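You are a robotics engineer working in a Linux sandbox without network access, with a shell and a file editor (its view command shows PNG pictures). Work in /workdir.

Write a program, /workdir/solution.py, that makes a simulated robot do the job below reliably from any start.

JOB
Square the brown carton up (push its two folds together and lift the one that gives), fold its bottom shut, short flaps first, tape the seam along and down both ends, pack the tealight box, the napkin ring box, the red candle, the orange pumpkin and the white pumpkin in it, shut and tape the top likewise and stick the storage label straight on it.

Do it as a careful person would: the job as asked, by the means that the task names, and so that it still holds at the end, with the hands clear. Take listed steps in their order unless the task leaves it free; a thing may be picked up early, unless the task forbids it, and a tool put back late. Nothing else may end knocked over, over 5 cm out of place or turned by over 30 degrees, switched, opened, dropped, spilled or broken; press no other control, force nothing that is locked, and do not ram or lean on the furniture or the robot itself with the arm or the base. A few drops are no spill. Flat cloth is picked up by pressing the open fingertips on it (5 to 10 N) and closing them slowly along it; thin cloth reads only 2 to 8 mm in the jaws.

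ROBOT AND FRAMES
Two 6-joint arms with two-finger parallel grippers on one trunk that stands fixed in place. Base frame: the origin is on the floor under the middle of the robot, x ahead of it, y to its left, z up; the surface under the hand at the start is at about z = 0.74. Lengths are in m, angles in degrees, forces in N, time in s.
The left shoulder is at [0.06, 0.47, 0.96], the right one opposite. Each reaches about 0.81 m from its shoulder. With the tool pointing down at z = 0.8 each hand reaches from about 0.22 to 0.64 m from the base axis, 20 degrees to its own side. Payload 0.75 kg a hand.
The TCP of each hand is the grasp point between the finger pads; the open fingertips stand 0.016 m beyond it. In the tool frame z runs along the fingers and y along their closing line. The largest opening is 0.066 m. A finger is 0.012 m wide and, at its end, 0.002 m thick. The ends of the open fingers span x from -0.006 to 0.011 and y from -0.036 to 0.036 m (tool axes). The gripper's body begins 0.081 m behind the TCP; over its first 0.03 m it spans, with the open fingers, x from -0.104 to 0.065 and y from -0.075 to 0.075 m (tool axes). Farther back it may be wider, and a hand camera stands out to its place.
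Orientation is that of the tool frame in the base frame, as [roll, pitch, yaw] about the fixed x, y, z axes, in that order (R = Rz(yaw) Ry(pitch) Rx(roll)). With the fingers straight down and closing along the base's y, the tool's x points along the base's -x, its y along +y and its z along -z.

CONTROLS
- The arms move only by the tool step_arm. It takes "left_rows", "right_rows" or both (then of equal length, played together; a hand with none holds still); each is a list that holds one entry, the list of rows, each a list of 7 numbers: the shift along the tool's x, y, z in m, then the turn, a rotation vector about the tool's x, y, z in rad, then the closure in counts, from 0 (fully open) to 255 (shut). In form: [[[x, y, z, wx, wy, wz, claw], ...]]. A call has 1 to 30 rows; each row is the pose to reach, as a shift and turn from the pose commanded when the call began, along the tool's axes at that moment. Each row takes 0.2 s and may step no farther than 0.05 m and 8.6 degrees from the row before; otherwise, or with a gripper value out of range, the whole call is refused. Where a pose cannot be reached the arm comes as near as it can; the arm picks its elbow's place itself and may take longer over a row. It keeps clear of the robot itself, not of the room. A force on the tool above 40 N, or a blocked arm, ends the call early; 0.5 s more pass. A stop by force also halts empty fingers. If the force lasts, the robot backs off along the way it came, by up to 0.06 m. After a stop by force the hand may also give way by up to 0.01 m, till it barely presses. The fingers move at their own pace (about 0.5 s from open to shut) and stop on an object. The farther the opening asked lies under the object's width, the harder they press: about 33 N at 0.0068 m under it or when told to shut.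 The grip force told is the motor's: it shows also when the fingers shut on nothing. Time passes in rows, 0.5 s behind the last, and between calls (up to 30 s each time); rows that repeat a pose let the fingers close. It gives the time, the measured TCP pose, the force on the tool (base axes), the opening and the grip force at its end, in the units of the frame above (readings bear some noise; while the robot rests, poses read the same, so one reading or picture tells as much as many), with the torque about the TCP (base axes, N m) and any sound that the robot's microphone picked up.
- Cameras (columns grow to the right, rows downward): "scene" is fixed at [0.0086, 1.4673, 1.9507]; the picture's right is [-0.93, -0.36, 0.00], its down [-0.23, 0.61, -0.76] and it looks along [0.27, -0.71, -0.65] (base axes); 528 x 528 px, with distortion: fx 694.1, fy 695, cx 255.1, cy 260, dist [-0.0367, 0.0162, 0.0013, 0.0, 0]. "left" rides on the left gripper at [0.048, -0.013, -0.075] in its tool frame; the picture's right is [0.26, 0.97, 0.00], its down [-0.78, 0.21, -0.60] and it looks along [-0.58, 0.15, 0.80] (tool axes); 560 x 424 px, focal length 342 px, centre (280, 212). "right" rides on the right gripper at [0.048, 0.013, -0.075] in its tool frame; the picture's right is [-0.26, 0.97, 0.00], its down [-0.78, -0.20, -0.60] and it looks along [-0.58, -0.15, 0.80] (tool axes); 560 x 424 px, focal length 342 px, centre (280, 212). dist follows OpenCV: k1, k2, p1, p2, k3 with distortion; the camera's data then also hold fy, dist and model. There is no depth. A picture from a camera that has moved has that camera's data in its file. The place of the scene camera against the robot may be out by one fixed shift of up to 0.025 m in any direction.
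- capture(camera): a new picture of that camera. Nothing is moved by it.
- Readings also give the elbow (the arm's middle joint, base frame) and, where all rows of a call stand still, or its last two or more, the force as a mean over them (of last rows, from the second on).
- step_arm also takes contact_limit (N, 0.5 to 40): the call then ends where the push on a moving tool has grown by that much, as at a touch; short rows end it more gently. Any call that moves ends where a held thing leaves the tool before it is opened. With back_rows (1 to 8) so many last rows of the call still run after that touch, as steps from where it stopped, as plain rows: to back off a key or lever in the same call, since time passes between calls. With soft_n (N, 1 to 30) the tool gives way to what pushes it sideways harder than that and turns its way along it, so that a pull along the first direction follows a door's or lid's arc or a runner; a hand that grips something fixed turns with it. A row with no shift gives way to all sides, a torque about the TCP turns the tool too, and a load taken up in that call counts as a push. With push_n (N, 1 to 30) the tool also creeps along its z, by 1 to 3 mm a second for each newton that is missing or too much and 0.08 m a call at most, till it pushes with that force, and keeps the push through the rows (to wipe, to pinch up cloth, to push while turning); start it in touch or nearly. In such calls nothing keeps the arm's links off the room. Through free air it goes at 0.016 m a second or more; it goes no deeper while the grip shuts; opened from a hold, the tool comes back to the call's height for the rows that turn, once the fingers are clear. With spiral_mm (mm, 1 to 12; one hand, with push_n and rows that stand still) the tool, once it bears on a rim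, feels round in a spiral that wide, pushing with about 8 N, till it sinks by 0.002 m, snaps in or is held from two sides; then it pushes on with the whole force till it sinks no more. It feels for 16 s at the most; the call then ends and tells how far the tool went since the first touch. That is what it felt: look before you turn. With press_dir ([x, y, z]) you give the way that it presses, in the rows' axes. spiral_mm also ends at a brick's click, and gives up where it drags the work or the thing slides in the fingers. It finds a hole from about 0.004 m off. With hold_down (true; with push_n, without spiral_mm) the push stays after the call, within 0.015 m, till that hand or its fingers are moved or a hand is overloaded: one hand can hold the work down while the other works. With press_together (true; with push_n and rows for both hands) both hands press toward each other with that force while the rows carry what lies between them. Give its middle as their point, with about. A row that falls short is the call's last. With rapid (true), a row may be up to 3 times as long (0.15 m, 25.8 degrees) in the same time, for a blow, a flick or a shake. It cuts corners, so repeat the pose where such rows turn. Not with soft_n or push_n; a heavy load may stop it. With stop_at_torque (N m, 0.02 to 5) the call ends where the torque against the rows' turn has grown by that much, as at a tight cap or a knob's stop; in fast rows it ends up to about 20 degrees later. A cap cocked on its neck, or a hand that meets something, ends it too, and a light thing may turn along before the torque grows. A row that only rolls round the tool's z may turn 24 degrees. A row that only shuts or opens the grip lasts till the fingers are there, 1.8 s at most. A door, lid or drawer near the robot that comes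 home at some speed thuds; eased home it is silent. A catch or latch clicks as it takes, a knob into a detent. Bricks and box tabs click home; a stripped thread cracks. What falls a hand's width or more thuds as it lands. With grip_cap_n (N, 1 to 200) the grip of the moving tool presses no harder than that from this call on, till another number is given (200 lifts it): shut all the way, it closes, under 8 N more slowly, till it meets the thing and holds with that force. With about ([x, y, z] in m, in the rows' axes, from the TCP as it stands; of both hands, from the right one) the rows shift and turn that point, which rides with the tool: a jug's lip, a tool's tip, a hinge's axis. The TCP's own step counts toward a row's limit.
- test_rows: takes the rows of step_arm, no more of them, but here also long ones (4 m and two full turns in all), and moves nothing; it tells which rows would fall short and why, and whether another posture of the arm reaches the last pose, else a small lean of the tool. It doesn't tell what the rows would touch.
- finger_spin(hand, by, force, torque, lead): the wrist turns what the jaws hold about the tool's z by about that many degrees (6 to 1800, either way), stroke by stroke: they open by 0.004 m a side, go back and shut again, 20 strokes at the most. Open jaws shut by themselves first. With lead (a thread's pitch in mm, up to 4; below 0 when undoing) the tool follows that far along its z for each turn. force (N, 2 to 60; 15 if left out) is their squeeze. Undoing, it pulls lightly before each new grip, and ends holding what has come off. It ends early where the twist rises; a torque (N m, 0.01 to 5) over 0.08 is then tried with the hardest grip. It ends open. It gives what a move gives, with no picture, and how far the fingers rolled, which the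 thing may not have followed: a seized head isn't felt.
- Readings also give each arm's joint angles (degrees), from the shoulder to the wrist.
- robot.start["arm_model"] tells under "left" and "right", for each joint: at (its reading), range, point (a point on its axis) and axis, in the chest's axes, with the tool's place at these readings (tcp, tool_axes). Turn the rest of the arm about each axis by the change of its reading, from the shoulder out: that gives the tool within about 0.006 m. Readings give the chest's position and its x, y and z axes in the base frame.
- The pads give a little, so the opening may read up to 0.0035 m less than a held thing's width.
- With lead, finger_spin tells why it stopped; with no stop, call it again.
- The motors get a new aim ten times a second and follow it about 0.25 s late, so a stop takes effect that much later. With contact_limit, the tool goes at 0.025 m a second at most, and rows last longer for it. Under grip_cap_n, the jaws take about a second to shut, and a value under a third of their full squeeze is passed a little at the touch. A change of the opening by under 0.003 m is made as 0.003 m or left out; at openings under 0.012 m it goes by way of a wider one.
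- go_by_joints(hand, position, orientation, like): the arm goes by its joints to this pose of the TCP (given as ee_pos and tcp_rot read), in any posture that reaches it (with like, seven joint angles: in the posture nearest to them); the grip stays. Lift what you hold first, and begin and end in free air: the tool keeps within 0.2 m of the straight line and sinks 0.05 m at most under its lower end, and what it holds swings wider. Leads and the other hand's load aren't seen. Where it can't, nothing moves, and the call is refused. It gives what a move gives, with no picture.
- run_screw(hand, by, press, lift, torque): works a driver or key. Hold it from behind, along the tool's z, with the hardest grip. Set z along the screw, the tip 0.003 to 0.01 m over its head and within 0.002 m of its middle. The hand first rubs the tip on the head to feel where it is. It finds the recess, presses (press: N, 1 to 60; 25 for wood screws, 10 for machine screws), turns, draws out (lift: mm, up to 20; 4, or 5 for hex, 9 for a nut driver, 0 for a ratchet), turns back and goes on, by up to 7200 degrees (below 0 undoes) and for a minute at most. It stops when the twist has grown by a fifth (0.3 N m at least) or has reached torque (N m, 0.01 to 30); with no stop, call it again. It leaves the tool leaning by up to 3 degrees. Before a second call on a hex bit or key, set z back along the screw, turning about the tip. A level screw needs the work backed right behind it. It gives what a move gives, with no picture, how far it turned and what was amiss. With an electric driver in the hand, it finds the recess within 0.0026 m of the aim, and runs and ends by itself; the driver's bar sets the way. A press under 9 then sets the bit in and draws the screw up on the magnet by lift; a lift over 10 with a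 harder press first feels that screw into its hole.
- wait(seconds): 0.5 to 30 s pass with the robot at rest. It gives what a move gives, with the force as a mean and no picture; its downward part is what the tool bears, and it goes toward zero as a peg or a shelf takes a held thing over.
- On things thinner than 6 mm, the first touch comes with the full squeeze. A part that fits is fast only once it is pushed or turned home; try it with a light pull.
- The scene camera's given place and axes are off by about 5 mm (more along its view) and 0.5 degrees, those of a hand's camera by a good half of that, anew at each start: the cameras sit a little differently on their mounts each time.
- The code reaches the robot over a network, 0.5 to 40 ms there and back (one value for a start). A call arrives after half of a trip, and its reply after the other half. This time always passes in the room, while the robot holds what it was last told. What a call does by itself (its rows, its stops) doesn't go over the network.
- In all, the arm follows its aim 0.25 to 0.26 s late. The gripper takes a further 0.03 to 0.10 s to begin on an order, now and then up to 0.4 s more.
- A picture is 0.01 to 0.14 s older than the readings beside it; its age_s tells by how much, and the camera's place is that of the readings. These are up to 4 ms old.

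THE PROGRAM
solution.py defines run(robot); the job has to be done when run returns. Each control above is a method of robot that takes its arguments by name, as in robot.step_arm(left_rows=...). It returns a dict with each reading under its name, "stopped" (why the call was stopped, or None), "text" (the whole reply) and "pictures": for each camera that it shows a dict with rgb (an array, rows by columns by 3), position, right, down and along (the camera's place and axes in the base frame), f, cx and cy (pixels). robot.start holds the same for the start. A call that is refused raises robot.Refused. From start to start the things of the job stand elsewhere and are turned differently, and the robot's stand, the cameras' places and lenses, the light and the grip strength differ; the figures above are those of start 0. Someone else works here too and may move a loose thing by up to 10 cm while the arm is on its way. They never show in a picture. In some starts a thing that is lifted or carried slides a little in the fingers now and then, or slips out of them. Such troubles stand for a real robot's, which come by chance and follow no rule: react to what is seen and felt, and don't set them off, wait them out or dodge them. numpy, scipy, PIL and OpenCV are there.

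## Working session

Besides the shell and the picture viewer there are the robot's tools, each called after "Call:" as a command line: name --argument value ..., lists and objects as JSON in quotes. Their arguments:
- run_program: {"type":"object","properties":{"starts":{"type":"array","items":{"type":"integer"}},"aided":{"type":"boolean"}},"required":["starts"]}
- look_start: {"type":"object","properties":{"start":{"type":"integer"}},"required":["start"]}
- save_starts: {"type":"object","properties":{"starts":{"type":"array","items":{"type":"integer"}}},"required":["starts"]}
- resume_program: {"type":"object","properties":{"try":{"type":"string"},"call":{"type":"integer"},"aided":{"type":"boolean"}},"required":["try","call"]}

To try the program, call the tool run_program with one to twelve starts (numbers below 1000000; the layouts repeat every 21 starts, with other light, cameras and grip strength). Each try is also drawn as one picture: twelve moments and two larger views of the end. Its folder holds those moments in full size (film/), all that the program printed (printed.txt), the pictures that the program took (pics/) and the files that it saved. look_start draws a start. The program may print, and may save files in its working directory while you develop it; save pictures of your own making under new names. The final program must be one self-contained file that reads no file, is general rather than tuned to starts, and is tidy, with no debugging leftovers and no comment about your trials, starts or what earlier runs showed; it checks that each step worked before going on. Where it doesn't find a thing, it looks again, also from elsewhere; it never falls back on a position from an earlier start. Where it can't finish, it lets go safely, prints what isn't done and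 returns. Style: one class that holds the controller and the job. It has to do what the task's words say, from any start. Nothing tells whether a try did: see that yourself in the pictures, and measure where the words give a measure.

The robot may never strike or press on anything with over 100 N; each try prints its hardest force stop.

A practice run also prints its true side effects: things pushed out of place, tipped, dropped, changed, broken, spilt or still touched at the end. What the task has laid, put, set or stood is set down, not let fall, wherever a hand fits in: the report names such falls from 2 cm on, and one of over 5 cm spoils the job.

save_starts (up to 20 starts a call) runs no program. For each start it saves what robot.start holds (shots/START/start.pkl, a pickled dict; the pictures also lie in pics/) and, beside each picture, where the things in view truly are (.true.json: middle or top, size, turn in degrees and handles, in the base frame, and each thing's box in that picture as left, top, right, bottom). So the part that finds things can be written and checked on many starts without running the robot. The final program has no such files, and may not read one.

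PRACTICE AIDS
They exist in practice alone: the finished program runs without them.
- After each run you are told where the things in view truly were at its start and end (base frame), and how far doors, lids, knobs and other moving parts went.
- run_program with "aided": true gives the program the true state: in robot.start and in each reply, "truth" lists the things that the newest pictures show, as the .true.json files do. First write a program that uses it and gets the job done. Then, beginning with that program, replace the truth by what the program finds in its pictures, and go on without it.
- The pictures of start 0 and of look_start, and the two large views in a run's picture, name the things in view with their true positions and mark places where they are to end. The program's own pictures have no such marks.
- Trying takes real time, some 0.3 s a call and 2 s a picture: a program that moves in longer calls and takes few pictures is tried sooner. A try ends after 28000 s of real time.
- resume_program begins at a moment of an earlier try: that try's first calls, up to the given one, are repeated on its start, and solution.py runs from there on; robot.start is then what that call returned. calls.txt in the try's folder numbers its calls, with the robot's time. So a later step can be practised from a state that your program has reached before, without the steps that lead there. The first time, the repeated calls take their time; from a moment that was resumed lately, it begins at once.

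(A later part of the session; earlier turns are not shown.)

```bash
cd /workdir && cat src/00_head.py src/10_ctrl.py
```

```text
"""Erect, tape, pack, close and label a carton with two arms."""
import itertools
import re
from types import SimpleNamespace

import cv2
import numpy as np
from scipy import ndimage, optimize
from scipy.spatial.transform import Rotation

HANDS = ("left", "right")
SIDE = {"left": -1.0, "right": 1.0}
OTHER = {"left": "right", "right": "left"}
TABLE = 0.74
X, Y, Z = np.eye(3)

# The arms: links, joint ranges and how their soft servos trail a command.
SHOULDER = {"left": np.array([0.06, 0.47, 0.96]), "right": np.array([0.06, -0.47, 0.96])}
UPPER_ARM = np.array([0.0595, 0.0, 0.3])
FOREARM = 0.3
WRIST_TO_TCP = 0.1997
TIP = 0.016
JOINT_RANGE = np.radians([[-175, 175], [-104, 70], [2, 178], [-175, 175], [-105, 126], [-175, 175]])
STIFFNESS = np.array([43.0, 265.0, 227.0, 78.0, 37.0, 10.4])
SAG_PER_NM = np.radians([0.0, 0.149, 0.156, 0.65, 0.3, 2.8])
FRICTION = np.radians([0.1, 0.116, 0.42, 0.12, 0.19, 0.2])
FRICTION_PER_NM = np.radians([0.0, 0.093, 0.0, 0.0, 0.0, 0.0])
MOST_LAG = 0.047
MOST_LIFT = 11.2
ROW_TIME = 0.2
OPEN, SHUT = 0, 255

# The hand behind its fingers, as blocks in the tool frame: rail, two cameras and wrist.
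HAND_BLOCKS = [((-0.02, -0.077, -0.095), (0.02, 0.077, -0.07)), ((0.02, -0.03, -0.1), (0.065, 0.03, -0.07)),
               ((-0.115, -0.03, -0.135), (-0.02, 0.03, -0.088)), ((-0.04, -0.04, -0.23), (0.04, 0.04, -0.095))]

# The carton: from its middle to the long and short walls and to their creases; its flaps and card.
HALF = (0.087, 0.122)
CREASE = (0.056, 0.052)
FLAP = 0.0855
CARD = 0.004
FLOOR = 0.008

# The folds of the flat carton, from the middle of its lower long wall, and the spots of the hands that bear on them.
FOLD = {"left": 0.12, "right": -0.29}
FOLD_TIP = {"left": np.array([-0.005, 0.0, TIP]), "right": np.array([0.002, -0.012, TIP])}
FOLD_JAWS = {"left": 0.066, "right": 0.024}
FINGER_BACK = np.array([0.002, 0.015, TIP - 0.03])

# Where the carton best stands, and the farthest places, about its foot, to which the work takes the wrists.
WORK_PLACE = np.array([0.38, -0.02])
FAR_WRISTS = [("left", (0, 0.03, 0.3)), ("right", (0, -0.35, 0.2)), ("right", (-0.2, 0.29, 0.3))]

# Shares of a model's edges that are found in the pictures when it fits well, and at the least.
GOOD_FIT, FAIR_FIT = 0.4, 0.35

# Joint angles (degrees) at which a hand rests, and from which it looks over the table.
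REST = (10, -15, 105, 0, 90, 10)
SURVEY = [(20, 5, 95, 0, 95, 20), (0, 15, 100, 65, 75, 20), (25, 30, 50, 50, 70, 105), (45, 10, 65, 10, 85, 140),
          (45, 10, 90, -25, 115, -35), (30, 25, 60, -35, 100, -55), (50, 15, 80, -55, 55, -100),
          (35, -10, 120, -50, 75, -80), (35, -15, 105, 5, 105, -10)]

TRIES = 4


class Unfinished(Exception):
    """A step of the job could not be done."""


def closure(width):
    """The gripper's counts for an opening."""
    return 255 * (1 - width / 0.066)


def unit(v):
    v = np.asarray(v, float)
    return v / np.linalg.norm(v, axis=-1, keepdims=True)


def turn(axis, degrees):
    """Rotation matrix about an axis."""
    return cv2.Rodrigues(np.asarray(axis, float) * np.radians(degrees))[0]


def pose(position=(0, 0, 0), rotation=None):
    out = np.eye(4)
    out[:3, 3] = position
    if rotation is not None:
        out[:3, :3] = rotation
    return out


def inverse(frame):
    return pose(-frame[:3, :3].T @ frame[:3, 3], frame[:3, :3].T)


def apply(frame, points):
    return np.asarray(points, float) @ frame[:3, :3].T + frame[:3, 3]


def rotvec(rotation):
    return Rotation.from_matrix(rotation).as_rotvec()


def blend(a, b, share):
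    """The pose a share of the way from a to b."""
    swing = cv2.Rodrigues(rotvec(a[:3, :3].T @ b[:3, :3]) * share)[0]
    return pose(a[:3, 3] + share * (b[:3, 3] - a[:3, 3]), a[:3, :3] @ swing)


def gap(a, b):
    """Distance (m) and angle (degrees) between two poses."""
    return (np.linalg.norm(a[:3, 3] - b[:3, 3]),
            np.degrees(np.linalg.norm(rotvec(a[:3, :3].T @ b[:3, :3]))))


def aim(along, jaws):
    """Tool rotation with the fingers along one direction and closing as nearly as can be along another."""
    z = unit(along)
    x = unit(np.cross(jaws, z))
    return np.column_stack([x, np.cross(z, x), z])


def at_tip(point, rotation, tip=TIP * Z):
    """Tool pose that puts the middle between the fingertips, or another spot of the tool, at a point."""
    return pose(np.asarray(point, float) - rotation @ tip, rotation)


def arm_chain(hand, q):
    """Points and axes of the six joints, and the tool's pose."""
    s, deg = SIDE[hand], np.degrees(q)
    r1 = turn(Z, s * deg[0])
    r2 = r1 @ turn(Y, deg[1])
    r3 = r2 @ turn(Y, deg[2])
    r4 = r3 @ turn(Z, s * deg[3])
    r5 = r4 @ turn(Y, deg[4])
    shoulder = SHOULDER[hand]
    elbow = shoulder + r2 @ UPPER_ARM
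    wrist = elbow + FOREARM * r3[:, 2]
    points = np.array([shoulder, shoulder, elbow, wrist, wrist, wrist])
    axes = np.array([s * Z, r1[:, 1], r1[:, 1], s * r3[:, 2], r4[:, 1], s * r5[:, 2]])
    return points, axes, pose(wrist + WRIST_TO_TCP * r5[:, 2], r5 @ turn(Z, s * deg[5]))


def arm_postures(hand, tool):
    """The two sets of joint angles that give a tool pose, and how far inside its reach the wrist is."""
    s = SIDE[hand]
    w = tool[:3, 3] - WRIST_TO_TCP * tool[:3, 2] - SHOULDER[hand]
    upper, crook = np.linalg.norm(UPPER_ARM), np.arctan2(UPPER_ARM[0], UPPER_ARM[2])
    bend = np.arccos(np.clip((w @ w - upper ** 2 - FOREARM ** 2) / (2 * upper * FOREARM), -1, 1))
    q1 = np.arctan2(w[1], w[0])
    q2 = (np.arctan2(np.hypot(w[0], w[1]), w[2]) - crook
          - np.arctan2(FOREARM * np.sin(bend), upper + FOREARM * np.cos(bend)))
    q3 = bend + crook
    rest = (turn(Z, np.degrees(q1)) @ turn(Y, np.degrees(q2 + q3))).T @ tool[:3, :3]
    postures = []
    for flip in (1, -1):
        q4 = np.arctan2(flip * rest[1, 2], flip * rest[0, 2])
        q5 = flip * np.arccos(np.clip(rest[2, 2], -1, 1))
        roll = (turn(Z, np.degrees(q4)) @ turn(Y, np.degrees(q5))).T @ rest
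        postures.append(np.array([s * q1, q2, q3, s * q4, q5, s * np.arctan2(roll[1, 0], roll[0, 0])]))
    return postures, upper + FOREARM - np.linalg.norm(w)


def nearest_posture(hand, tool, near):
    postures, spare = arm_postures(hand, tool)
    return min(postures, key=lambda q: np.abs(q - near).sum()), spare


def in_range(q, margin=0.0):
    return bool((q > JOINT_RANGE[:, 0] + margin).all() and (q < JOINT_RANGE[:, 1] - margin).all())


def stages(route, pace):
    """Postures in even steps along a route of postures, without its first."""
    steps = []
    for start, end in zip(route, route[1:]):
        change = np.abs(end - start)
        count = max(change.sum() / 0.33, change @ [0.6, 0.6, 0.4, 0.15, 0.2, 0.0] / 0.08) / pace
        steps += list(np.linspace(start, end, int(count) + 2)[1:])
    return steps


def levers(hand, q, point):
    """How a point of the tool moves with each joint."""
    points, axes, tool = arm_chain(hand, q)
    return np.cross(axes, apply(tool, point) - points)


def weight_torques(hand, q, load=None):
    """Torque of the links' weight, and of a load (mass, place in the tool frame), at each joint."""
    points, axes, tool = arm_chain(hand, q)
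    masses = [(0.79, points[1] + 0.69 * (points[2] - points[1]), 2),
              (0.73, points[2] + 0.625 * (points[3] - points[2]), 3),
              (0.75, apply(tool, [-0.008, 0.0, -0.105]), 6)]
    if load is not None:
        masses.append((load[0], apply(tool, load[1]), 6))
    torques = np.zeros(6)
    for mass, place, joints in masses:
        lever = place - points[:joints]
        torques[:joints] += 9.81 * mass * (axes[:joints, 1] * lever[:, 0] - axes[:joints, 0] * lever[:, 1])
    return torques


def camera_mount(hand):
    """Nominal pose of a hand's camera in its tool frame."""
    s = SIDE[hand]
    return pose([0.048, 0.0136 * s, -0.0748], aim([-0.5768, -0.1525 * s, 0.8025], [-0.7757, -0.2057 * s, -0.5966]))


def small_motion(shift, swing):
    return pose(shift, cv2.Rodrigues(np.asarray(swing, float))[0])


def robust_step(misses, x, width):
    """One step of a fit of values x, each expected within about one of zero, that discounts misses beyond a width."""
    miss = misses(x)
    slope = np.column_stack([(misses(x + 1e-3 * e) - miss) / 1e-3 for e in np.eye(len(x))])
    weight = 0.5 / (1 + (miss / width) ** 2) ** 2 / width ** 2
    doubt = np.linalg.inv(slope.T @ (slope * weight[:, None]) + np.eye(len(x)))
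    return x - doubt @ (slope.T @ (weight * miss) + x), doubt


def project(view, points):
    """Pixels at which points show in a view, and their depths."""
    local = apply(inverse(view.frame), points)
    depth = local[..., 2]
    flat = local[..., :2] / np.maximum(depth, 1e-3)[..., None]
    return flat * view.f + view.centre, depth


def sight(view, pixels):
    """Unit rays through pixels, in the camera's axes."""
    flat = (np.asarray(pixels, float) - view.centre) / view.f
    return unit(np.concatenate([flat, np.ones_like(flat[..., :1])], axis=-1))


def on_level(view, pixels, height):
    """Where the rays through pixels meet a level plane."""
    rays = sight(view, pixels) @ view.frame[:3, :3].T
    return view.frame[:3, 3] + rays * ((height - view.frame[2, 3]) / rays[..., 2:])


def block_points(low, high, step=0.008):
    """Points all over the faces of an upright block."""
    grid = np.stack(np.meshgrid(*[np.linspace(a, b, int(np.ceil((b - a) / step)) + 1) for a, b in zip(low, high)]), -1)
    grid = grid.reshape(-1, 3)
    return grid[(np.isclose(grid, low) | np.isclose(grid, high)).any(1)]


def block(frame, low, high):
    """A solid: the frame at its middle and its half sizes."""
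    low, high = np.asarray(low, float), np.asarray(high, float)
    return frame @ pose((low + high) / 2), (high - low) / 2


def clearance(points, solids, enough=0.05):
    """Least distance from points to solids, up to what is enough; below zero where a point lies inside one.

    A solid with only two half sizes is an upright cylinder.
    """
    least = enough
    low, high = points.min(0), points.max(0)
    for frame, half in solids:
        if np.linalg.norm(np.clip(frame[:3, 3], low, high) - frame[:3, 3]) > np.linalg.norm(half) + max(least, 0):
            continue
        local = (points - frame[:3, 3]) @ frame[:3, :3]
        if len(half) == 2:
            local = np.column_stack([np.hypot(local[:, 0], local[:, 1]), local[:, 2]])
        beyond = np.abs(local) - half
        beyond = beyond[(beyond < least).all(1)]
        if len(beyond):
            least = min(least, (np.linalg.norm(np.maximum(beyond, 0), axis=1) + np.minimum(beyond.max(1), 0)).min())
    return least


def finger_points(width):
    """Points on the two tapering fingers, in the tool frame."""
    back, across, outer, side = np.reshape(np.meshgrid(np.arange(0, 0.088, 0.007), (-1, 0, 1), (0, 1), (-1, 1)), (4, -1))
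    wide, thick = np.interp(back, [0, 0.056], [0.006, 0.027]), np.interp(back, [0, 0.056], [0.003, 0.025])
    return np.column_stack([0.002 + across * wide, side * (width / 2 + outer * thick), TIP - back])


HAND_POINTS = np.vstack([block_points(low, high, 0.016) for low, high in HAND_BLOCKS])


def carton_at(frame, skew=0.0, upper=(0, 0, 0, 0), lower=(0, 0, 0, 0)):
    """A state of the carton: y runs along its seam, z toward its upper flaps, and sides count from +x round z."""
    return SimpleNamespace(frame=frame, skew=skew, upper=np.array(upper, float), lower=np.array(lower, float))


def lying_carton(floor, opening):
    """The carton lying on a long wall, whose middle is floor, and opened by so many degrees."""
    middle = CARD * Z + turn(X, 90 - opening) @ Z * (HALF[0] - CARD / 2)
    return carton_at(floor @ pose(middle, turn(Y, -90)), opening - 90)


def wall_frame(carton, side):
    """Frame in the middle of a wall, with x out of it."""
    inner = turn(Z, 90 * side + carton.skew * (1 - side % 2)) @ X * (HALF[side % 2] - CARD / 2)
    return carton.frame @ pose(inner, turn(Z, 90 * side + carton.skew * (side % 2))) @ pose(X * CARD / 2)


def flap_frame(carton, side, angle, end=1):
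    """Frame on a flap's crease, with z along the flap and x out of its outer face."""
    return wall_frame(carton, side) @ pose(rotation=turn(X, 90 - 90 * end)) @ pose(CREASE[side % 2] * Z, turn(Y, -angle))


def carton_solids(carton):
    """The four walls, four upper and four lower flaps."""
    sizes = [np.array([CARD / 2, HALF[1 - side % 2] - CARD / 2, CREASE[side % 2]]) for side in range(4)]
    solids = [(wall_frame(carton, side), size) for side, size in enumerate(sizes)]
    for end, angles in ((1, carton.upper), (-1, carton.lower)):
        solids += [(flap_frame(carton, side, angle, end) @ pose(Z * FLAP / 2), np.array([CARD / 2, sizes[side][1] - 0.002, FLAP / 2]))
                   for side, angle in enumerate(angles)]
    return solids


def hidden(eye, points, solids):
    """Which points are hidden from an eye by solids."""
    out = np.zeros(len(points), bool)
    for frame, half in solids:
        start, way = apply(inverse(frame), eye), (points - eye) @ frame[:3, :3] + 1e-12
        shares = np.sort([(half - 0.0003 - start) / way, (0.0003 - half - start) / way], axis=0)
        out |= np.maximum(shares[0].max(1), 0) < np.minimum(shares[1].min(1), 1)
    return out


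def along_lines(vertices, lines, step):
    """Spots at even steps along lines between vertices: the line of each, and its share of the way."""
    counts = np.round(np.linalg.norm(vertices[lines[:, 0]] - vertices[lines[:, 1]], axis=1) / step).astype(int)
    return np.repeat(lines, counts, axis=0), np.concatenate([(np.arange(count) + 0.5) / count for count in counts])[:, None]


def corners(low, high):
    return np.array(list(itertools.product(*zip(low, high))))


def lathe(profile, middle=(0, 0)):
    """Points on a round body, given by radii and heights."""
    return np.array([(middle[0] + radius * np.cos(a), middle[1] + radius * np.sin(a), height)
                     for radius, height in profile for a in np.arange(24) * np.pi / 12])


BLOCK_EDGES = np.array([(k, k | bit) for k in range(8) for bit in (1, 2, 4) if not k & bit])

# Colours against the table's, in logs: red over green, blue over green, and green from darkest to lightest.
COLOURS = {"wood": [(0.02, -0.04, -1.2, 0.4), (-0.07, 0.1, -1.2, 0.5), (0.1, -0.13, -1.2, -0.1), (0.18, -0.13, -1.5, -0.4),
                    (-0.15, 0.17, 0.0, 0.5), (-0.12, 0.27, 0.1, 0.6)],
           "other": [(0.2, 0.2, -1.0, 0.1), (-0.28, 0.43, -3.0, -0.4), (-0.05, 0.28, -3.0, -1.0)],
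           "green": [(-0.95, 0.08, -0.6, 0.3), (-0.7, 0.15, -1.2, 0.5), (-0.5, 0.0, -1.8, -0.3)],
           "blue": [(-0.62, 0.86, -1.2, 0.3), (-0.48, 0.7, -0.5, 0.5), (-0.36, 0.7, -1.8, -0.7)],
           "red": [(0.95, 0.25, -2.0, -0.3), (0.7, 0.15, -2.0, -0.9), (0.5, 0.39, -1.5, 0.0)],
           "orange": [(0.45, -0.55, -1.3, 0.4), (0.16, -0.52, -0.8, 0.4), (0.3, -0.27, -0.4, 0.6), (0.18, 0.0, 0.1, 0.7)],
           "white": [(-0.31, 0.42, -0.1, 2.0), (-0.24, 0.34, 0.55, 2.0)]}
< truncated lines 356-362 >
... lathe([(0.024, -0.019), (0.024, 0.019)]))],
          "orange pumpkin": [(("orange",), PUMPKIN)],
          "white pumpkin": [(("white",), PUMPKIN)],
          LABEL: [(("white",), corners((-0.057, -0.038, 0), (0.057, 0.038, 0)))],
          GUN: [(("red",), corners((-0.047, -0.0105, -0.014), (0.081, 0.0105, 0.014))),
                (("red",), lathe([(0.037, 0.024)], (0.137, 0.027))),
                (("red", "orange"), lathe([(0.0535, -0.024), (0.0535, 0.024)], (0.137, 0.027)))]}
REST_HEIGHT = {"tealight box": 0.018, "napkin ring box": 0.02, "red candle": 0.019, "orange pumpkin": 0.019,
               "white pumpkin": 0.019, LABEL: 0.075, GUN: 0.029}
ITEMS = ("tealight box", "napkin ring box", "red candle", "orange pumpkin", "white pumpkin")
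SEARCH = 50
DROOP = 12
ROUND = ("red candle", "orange pumpkin", "white pumpkin")
ROLLER, ROLLER_RADIUS = np.array([0.243, -0.032, 0.0]), 0.012
GUN_GRIP = pose([0.0595, 0, 0.009], aim(-Z, -Y))
GUN_ROLLS = list(itertools.product((55, 40, 25), (0, 3, 5, 7, 9, 11)))

# Between which openings the jaws hold a thing.
HELD_WIDTH, ITEM_WIDTH = {GUN: (0.017, 0.027), LABEL: (-0.002, 0.004)}, (0.034, 0.06)

# How well a thing's colours have to match its shape, at the least.
LEAST_MATCH = {GUN: 0.9, LABEL: 0.15, "white pumpkin": 0.25}


def thing_solids(name, frame):
    """Solids round a loose thing."""
    solids = []
    for _, points in SHAPES[name]:
        middle, half = block(frame, points.min(0), points.max(0))
        solids.append((middle, half if len(points) == 8 else half[1:]))
    if name == GUN:
        solids[1] = block(frame, [0.17, -0.03, -0.028], [0.225, 0.02, 0.025])
        solids.append((frame @ pose([0.236, -0.026, 0]), np.array([0.021, 0.028])))
    return solids


class CartonPacker:
    """Drives the two arms through the job."""

    def __init__(self, robot):
        self.robot = robot
        self.dice = np.random.default_rng(0)
        self.things = {}
        self.fixtures = [block(np.eye(4), [-0.3, -0.62, 0], [0.15, 0.62, 0.85])]
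        self.fixtures += [(pose(shoulder - 0.06 * Z), np.array([0.09, 0.11])) for shoulder in SHOULDER.values()]
        self.heard = ""
        self.carton = None
        self.gun_place = None
        self.taped = False
        self.troubled = False
        self.table_edge = 0.2
        self.arms = {}
        for hand in HANDS:
            q = np.radians(np.delete(robot.start[f"{hand}_joint angles"], 2))
            self.arms[hand] = SimpleNamespace(
                read=q, goal=q, asked=q, sent=None, lean=np.zeros(6), trim=np.zeros(6), claw=OPEN, load=None,
                push=np.zeros(3), point=TIP * Z, holds=None, grip=None, wood=None,
                offsets=np.zeros(6), base=np.eye(4), mount=camera_mount(hand), width=0.066, force=np.zeros(3))
        self.note(robot.start)

    # ---------------------------------------------------------------- the controller

    def note(self, reply):
        """Take over the readings of a reply."""
        self.reply = reply
        self.heard += " ".join(line for line in reply["text"].splitlines() if line.startswith("heard"))
        for hand, arm in self.arms.items():
            rotation = Rotation.from_euler("xyz", reply[f"{hand}_tcp_rot"], degrees=True).as_matrix()
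            told = np.radians(np.delete(reply[f"{hand}_joint angles"], 2))
            fine = nearest_posture(hand, pose(reply[f"{hand}_ee_pos"], rotation), told)[0]
            arm.read = fine if np.abs(fine - told).max() < 0.004 else told
            arm.width = reply[f"{hand}_width"]
            arm.force = np.array(reply[f"{hand}_force"])
        return reply

    def tool_at(self, hand, q):
        """True pose of the tool at these joint readings."""
        arm = self.arms[hand]
        return arm.base @ arm_chain(hand, q + arm.offsets)[2]

    def tool(self, hand):
        return self.tool_at(hand, self.arms[hand].read)

    def goal(self, hand):
        return self.tool_at(hand, self.arms[hand].goal)

    def postures(self, hand, tool, margin=0.03):
        """Joint readings at which the tool truly has a pose."""
        arm = self.arms[hand]
        postures, spare = arm_postures(hand, inverse(arm.base) @ tool)
        return [q - arm.offsets for q in postures if spare > margin / 5 and in_range(q - arm.offsets, margin)]

    def posture(self, hand, tool, near, margin=0.01):
        """Joint readings, close to given ones, at which the tool has a pose.

        The tool may lean a little aside: where the wrist is nearly straight, so that the forearm need not spin round,
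        and where the shoulder cannot raise the arm.
        """
        arm = self.arms[hand]
        wanted, last = inverse(arm.base) @ tool, near + arm.offsets
        q, spare = nearest_posture(hand, wanted, last)
        free = np.ones(6)
        play = np.arcsin(min(1, np.interp(abs(q[4]), [0.2, 0.42], [0.15, 0]) / (abs(q[4]) + 1e-6)))
        if play:
            q, free[3] = q + np.clip((last - q)[3], -play, play) * np.array([0, 0, 0, 1, 0, -1]), 0
        if q[1] < last[1] and self.stalls(hand, near):
            q[1], free[1] = last[1], 0
        for _ in range(0 if free.all() else 5):
            _, axes, now = arm_chain(hand, q)
            miss = np.r_[apply(wanted, arm.point) - apply(now, arm.point), 0.01 * rotvec(wanted[:3, :3] @ now[:3, :3].T)]
            q += np.linalg.lstsq(np.hstack([levers(hand, q, arm.point), 0.01 * axes]).T * free, miss, rcond=None)[0]
        if spare < margin / 5 or not in_range(q - arm.offsets, margin):
            raise Unfinished(f"the {hand} hand cannot reach {np.round(tool[:3, 3], 3)}")
        return q - arm.offsets

    def stalls(self, hand, q):
        """Whether an arm and its load are stretched too far out for the shoulder to raise them."""
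        return self.arms[hand].load is not None and weight_torques(hand, q, self.arms[hand].load)[1] > MOST_LIFT

    def command(self, hand, q):
        """The pose to ask for so that the soft joints, with their sag and friction, arrive at q."""
        arm = self.arms[hand]
        arm.lean = np.clip(arm.lean + (q - arm.goal) / np.radians(0.08), -1, 1)
        arm.goal = q
        torques = weight_torques(hand, q, arm.load)
        lead = (FRICTION + FRICTION_PER_NM * np.abs(torques)) * arm.lean - SAG_PER_NM * torques
        strain = levers(hand, q, arm.point) @ arm.push / STIFFNESS
        lead += strain / max(1, np.linalg.norm(strain @ levers(hand, q, TIP * Z)) / MOST_LAG)
        arm.asked = q + lead + arm.trim
        return arm_chain(hand, arm.asked)[2]

    def jump(self, hand, q):
        """Go to a posture by an absolute command, which also pins down what the robot was last told."""
        arm = self.arms[hand]
        asked = self.command(hand, q)
        self.note(self.robot.go_by_joints(
            hand=hand, position=asked[:3, 3].tolist(), like=np.degrees(np.insert(q, 2, 0)).tolist(),
            orientation=Rotation.from_matrix(asked[:3, :3]).as_euler("xyz", degrees=True).tolist()))
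        arm.sent = asked

    def play(self, tracks, pushes=None, jolts=2, **options):
        """Run joint tracks (hand -> postures, one a row) together.

        pushes gives the forces that hands are to exert by the last row, and from then on.
        jolts is how often the move is taken up again after a stop by force at a hand that pushes on purpose.
        """
        count = max(len(track) for track in tracks.values())
        ramps = {hand: np.linspace(arm.push, (pushes or {}).get(hand, arm.push), count + 1)[1:] for hand, arm in self.arms.items()}
        steps = {hand: np.pad(tracks.get(hand, [arm.goal]), ((0, count), (0, 0)), "edge")[:count] for hand, arm in self.arms.items()}
        for first in range(0, count, 30):
            rows = {f"{hand}_rows": [self.rows(hand, steps[hand][first:first + 30], ramps[hand][first:])] for hand in tracks}
            reply = self.note(self.robot.step_arm(**rows, rapid=True, **options))
            if reply["stopped"] or "out of reach" in reply["text"]:
                self.relax()
                jolt = re.search(r"row (\d+) \((left|right) hand\): the force", reply["stopped"] or "")
                if not (jolts and jolt and ramps[jolt[2]].any()):
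                    raise Unfinished(f"a move fell short: {reply['stopped'] or 'out of reach'}")
                row = first + int(jolt[1]) - 1
                self.play({hand: np.linspace(arm.goal, steps[hand][row], 5) for hand, arm in self.arms.items()},
                          {hand: ramps[hand][row] * (0.8 if hand == jolt[2] else 1) for hand in HANDS}, jolts - 1)
                return self.play({hand: steps[hand][row:] for hand in tracks}, pushes, jolts - 1, **options)

    def rows(self, hand, track, pushes):
        """The rows that lead a hand along a track while it exerts these forces."""
        arm, rows = self.arms[hand], []
        origin = inverse(arm.sent)
        for q, arm.push in zip(track, pushes):
            arm.sent = self.command(hand, q)
            step = origin @ arm.sent
            rows.append([*step[:3, 3].tolist(), *rotvec(step[:3, :3]).tolist(), arm.claw])
        return rows

    def relax(self):
        """Let both hands stay where they are, without pushing."""
        for hand, arm in self.arms.items():
            arm.goal, arm.lean, arm.push = arm.read, np.zeros(6), np.zeros(3)
            self.jump(hand, arm.read)

    def track(self, starts, paths, speed, spin, margin=0.01):
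        """Joint tracks that lead the tools from postures along straight lines through poses, in step with each other."""
        last = {hand: self.tool_at(hand, q) for hand, q in starts.items()}
        tracks = {hand: [q] for hand, q in starts.items()}
        for k in range(max(len(path) for path in paths.values())):
            ends = {hand: path[min(k, len(path) - 1)] for hand, path in paths.items()}
            time = max(np.max(np.divide(gap(last[hand], end), (speed, spin))) for hand, end in ends.items())
            done, shares = 0, list(np.linspace(1, 0, int(time / ROW_TIME - 1e-6) + 1, endpoint=False))
            while shares:
                row = {hand: self.posture(hand, blend(last[hand], end, shares[-1]), tracks[hand][-1], margin)
                       for hand, end in ends.items()}
                if all(np.abs(q - tracks[hand][-1]).max() < 0.28 for hand, q in row.items()):
                    done = shares.pop()
                    for hand, q in row.items():
                        tracks[hand].append(q)
                elif shares[-1] - done > 1e-4:
                    shares.append((shares[-1] + done) / 2)
                else:
                    raise Unfinished("a wrist cannot follow its way")
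            last = ends
        return {hand: track[1:] for hand, track in tracks.items()}

    def move(self, speed=0.15, spin=50, exact=False, pushes=None, **paths):
        """Move hands through true tool poses, as in move(left=pose, right=[pose, pose])."""
        paths = {hand: [path] if isinstance(path, np.ndarray) else list(path) for hand, path in paths.items()}
        self.play(self.track({hand: self.arms[hand].goal for hand in paths}, paths, speed, spin), pushes)
        if exact:
            self.settle(*paths)

    def swing(self, **routes):
        """Move hands through free air by turning their joints evenly from posture to posture."""
        tracks = {}
        for hand, route in routes.items():
            arm = self.arms[hand]
            arm.trim, arm.push = np.zeros(6), np.zeros(3)
            tracks[hand] = stages([arm.goal, *route], 0.5 if arm.holds else 1.0)
        self.play(tracks)

    def settle(self, *hands, tolerance=0.0015):
        """In free air, trim the command till the tools are where they are meant to be."""
        for _ in range(3):
            off = [hand for hand in hands
                   if gap(self.tool(hand), self.goal(hand))[0] > tolerance and not self.stalls(hand, self.arms[hand].goal)]
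            if not off:
                return
            for hand in off:
                arm = self.arms[hand]
                error = arm.goal - arm.read
                arm.trim = arm.trim + np.clip(error, -0.03, 0.03) * np.where(error * arm.lean > 0, 0.9, 0.3)
                arm.lean = np.clip(arm.lean + error / np.radians(0.15), -1, 1)
            self.play({hand: [self.arms[hand].goal] for hand in off})

    def claw(self, rows=3, cap=None, **closures):
        """Set grippers, as in claw(left=SHUT)."""
        for hand, closure in closures.items():
            self.arms[hand].claw = float(closure)
        options = {} if cap is None else {"grip_cap_n": cap}
        self.play({hand: [self.arms[hand].goal] * rows for hand in closures}, **options)

    def press(self, rows=3, **forces):
        """Change the forces that hands exert where they are, as in press(left=-5 * Z)."""
        self.play({hand: [self.arms[hand].goal] * rows for hand in forces}, forces)

    def feel(self, way, most, *hands):
        """Move hands along a way in small steps, till each is held back by what it touches."""
        for _ in range(int(most / 0.003)):
            self.move(**{hand: self.shifted(hand, 0.003 * way) for hand in hands})
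            hands = [hand for hand in hands if (self.goal(hand) - self.tool(hand))[:3, 3] @ way < 0.0035]
            if not hands:
                return
        raise Unfinished(f"the {hands[0]} hand touches nothing")

    def felt(self, hand):
        """Force on a hand's working point, from how far its joints are pushed off their command."""
        arm = self.arms[hand]
        torques = weight_torques(hand, arm.read, arm.load)
        doubt = FRICTION + FRICTION_PER_NM * np.abs(torques)
        off = (arm.read - arm.asked - SAG_PER_NM * torques) / doubt
        give = levers(hand, arm.read, arm.point) / (STIFFNESS * doubt)[:, None]
        return np.linalg.solve(give.T @ give + np.eye(3) / 15 ** 2, give.T @ off)

    def arm_solids(self, hand, q=None):
        """Blocks round an arm, its hand and what it holds."""
        arm = self.arms[hand]
        joints, _, tool = arm_chain(hand, (arm.read if q is None else q) + arm.offsets)
        links = [block(pose(a, aim(b - a, np.cross(Z, joints[3] - joints[0]))), [-0.035, -0.035, -0.03], [0.035, 0.035, 0.32])
                 for a, b in (joints[1:3], joints[2:4])]
        fingers = [block(tool, [0.002 - wide, -arm.width / 2 - wide, TIP - far], [0.002 + wide, arm.width / 2 + wide, TIP - near])
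                   for near, far, wide in ((0, 0.02, 0.01), (0.02, 0.04, 0.018), (0.04, 0.086, 0.026))]
        return links + fingers + [block(tool, *ends) for ends in HAND_BLOCKS] + (
            thing_solids(arm.holds, tool @ arm.grip) if arm.holds else [])

    def shifted(self, hand, shift):
        return pose(shift) @ self.goal(hand)

    def pause(self, seconds):
        self.note(self.robot.wait(seconds=seconds))

    def tip(self, hand):
        """Where a hand's working point is."""
        return apply(self.tool(hand), self.arms[hand].point)
```

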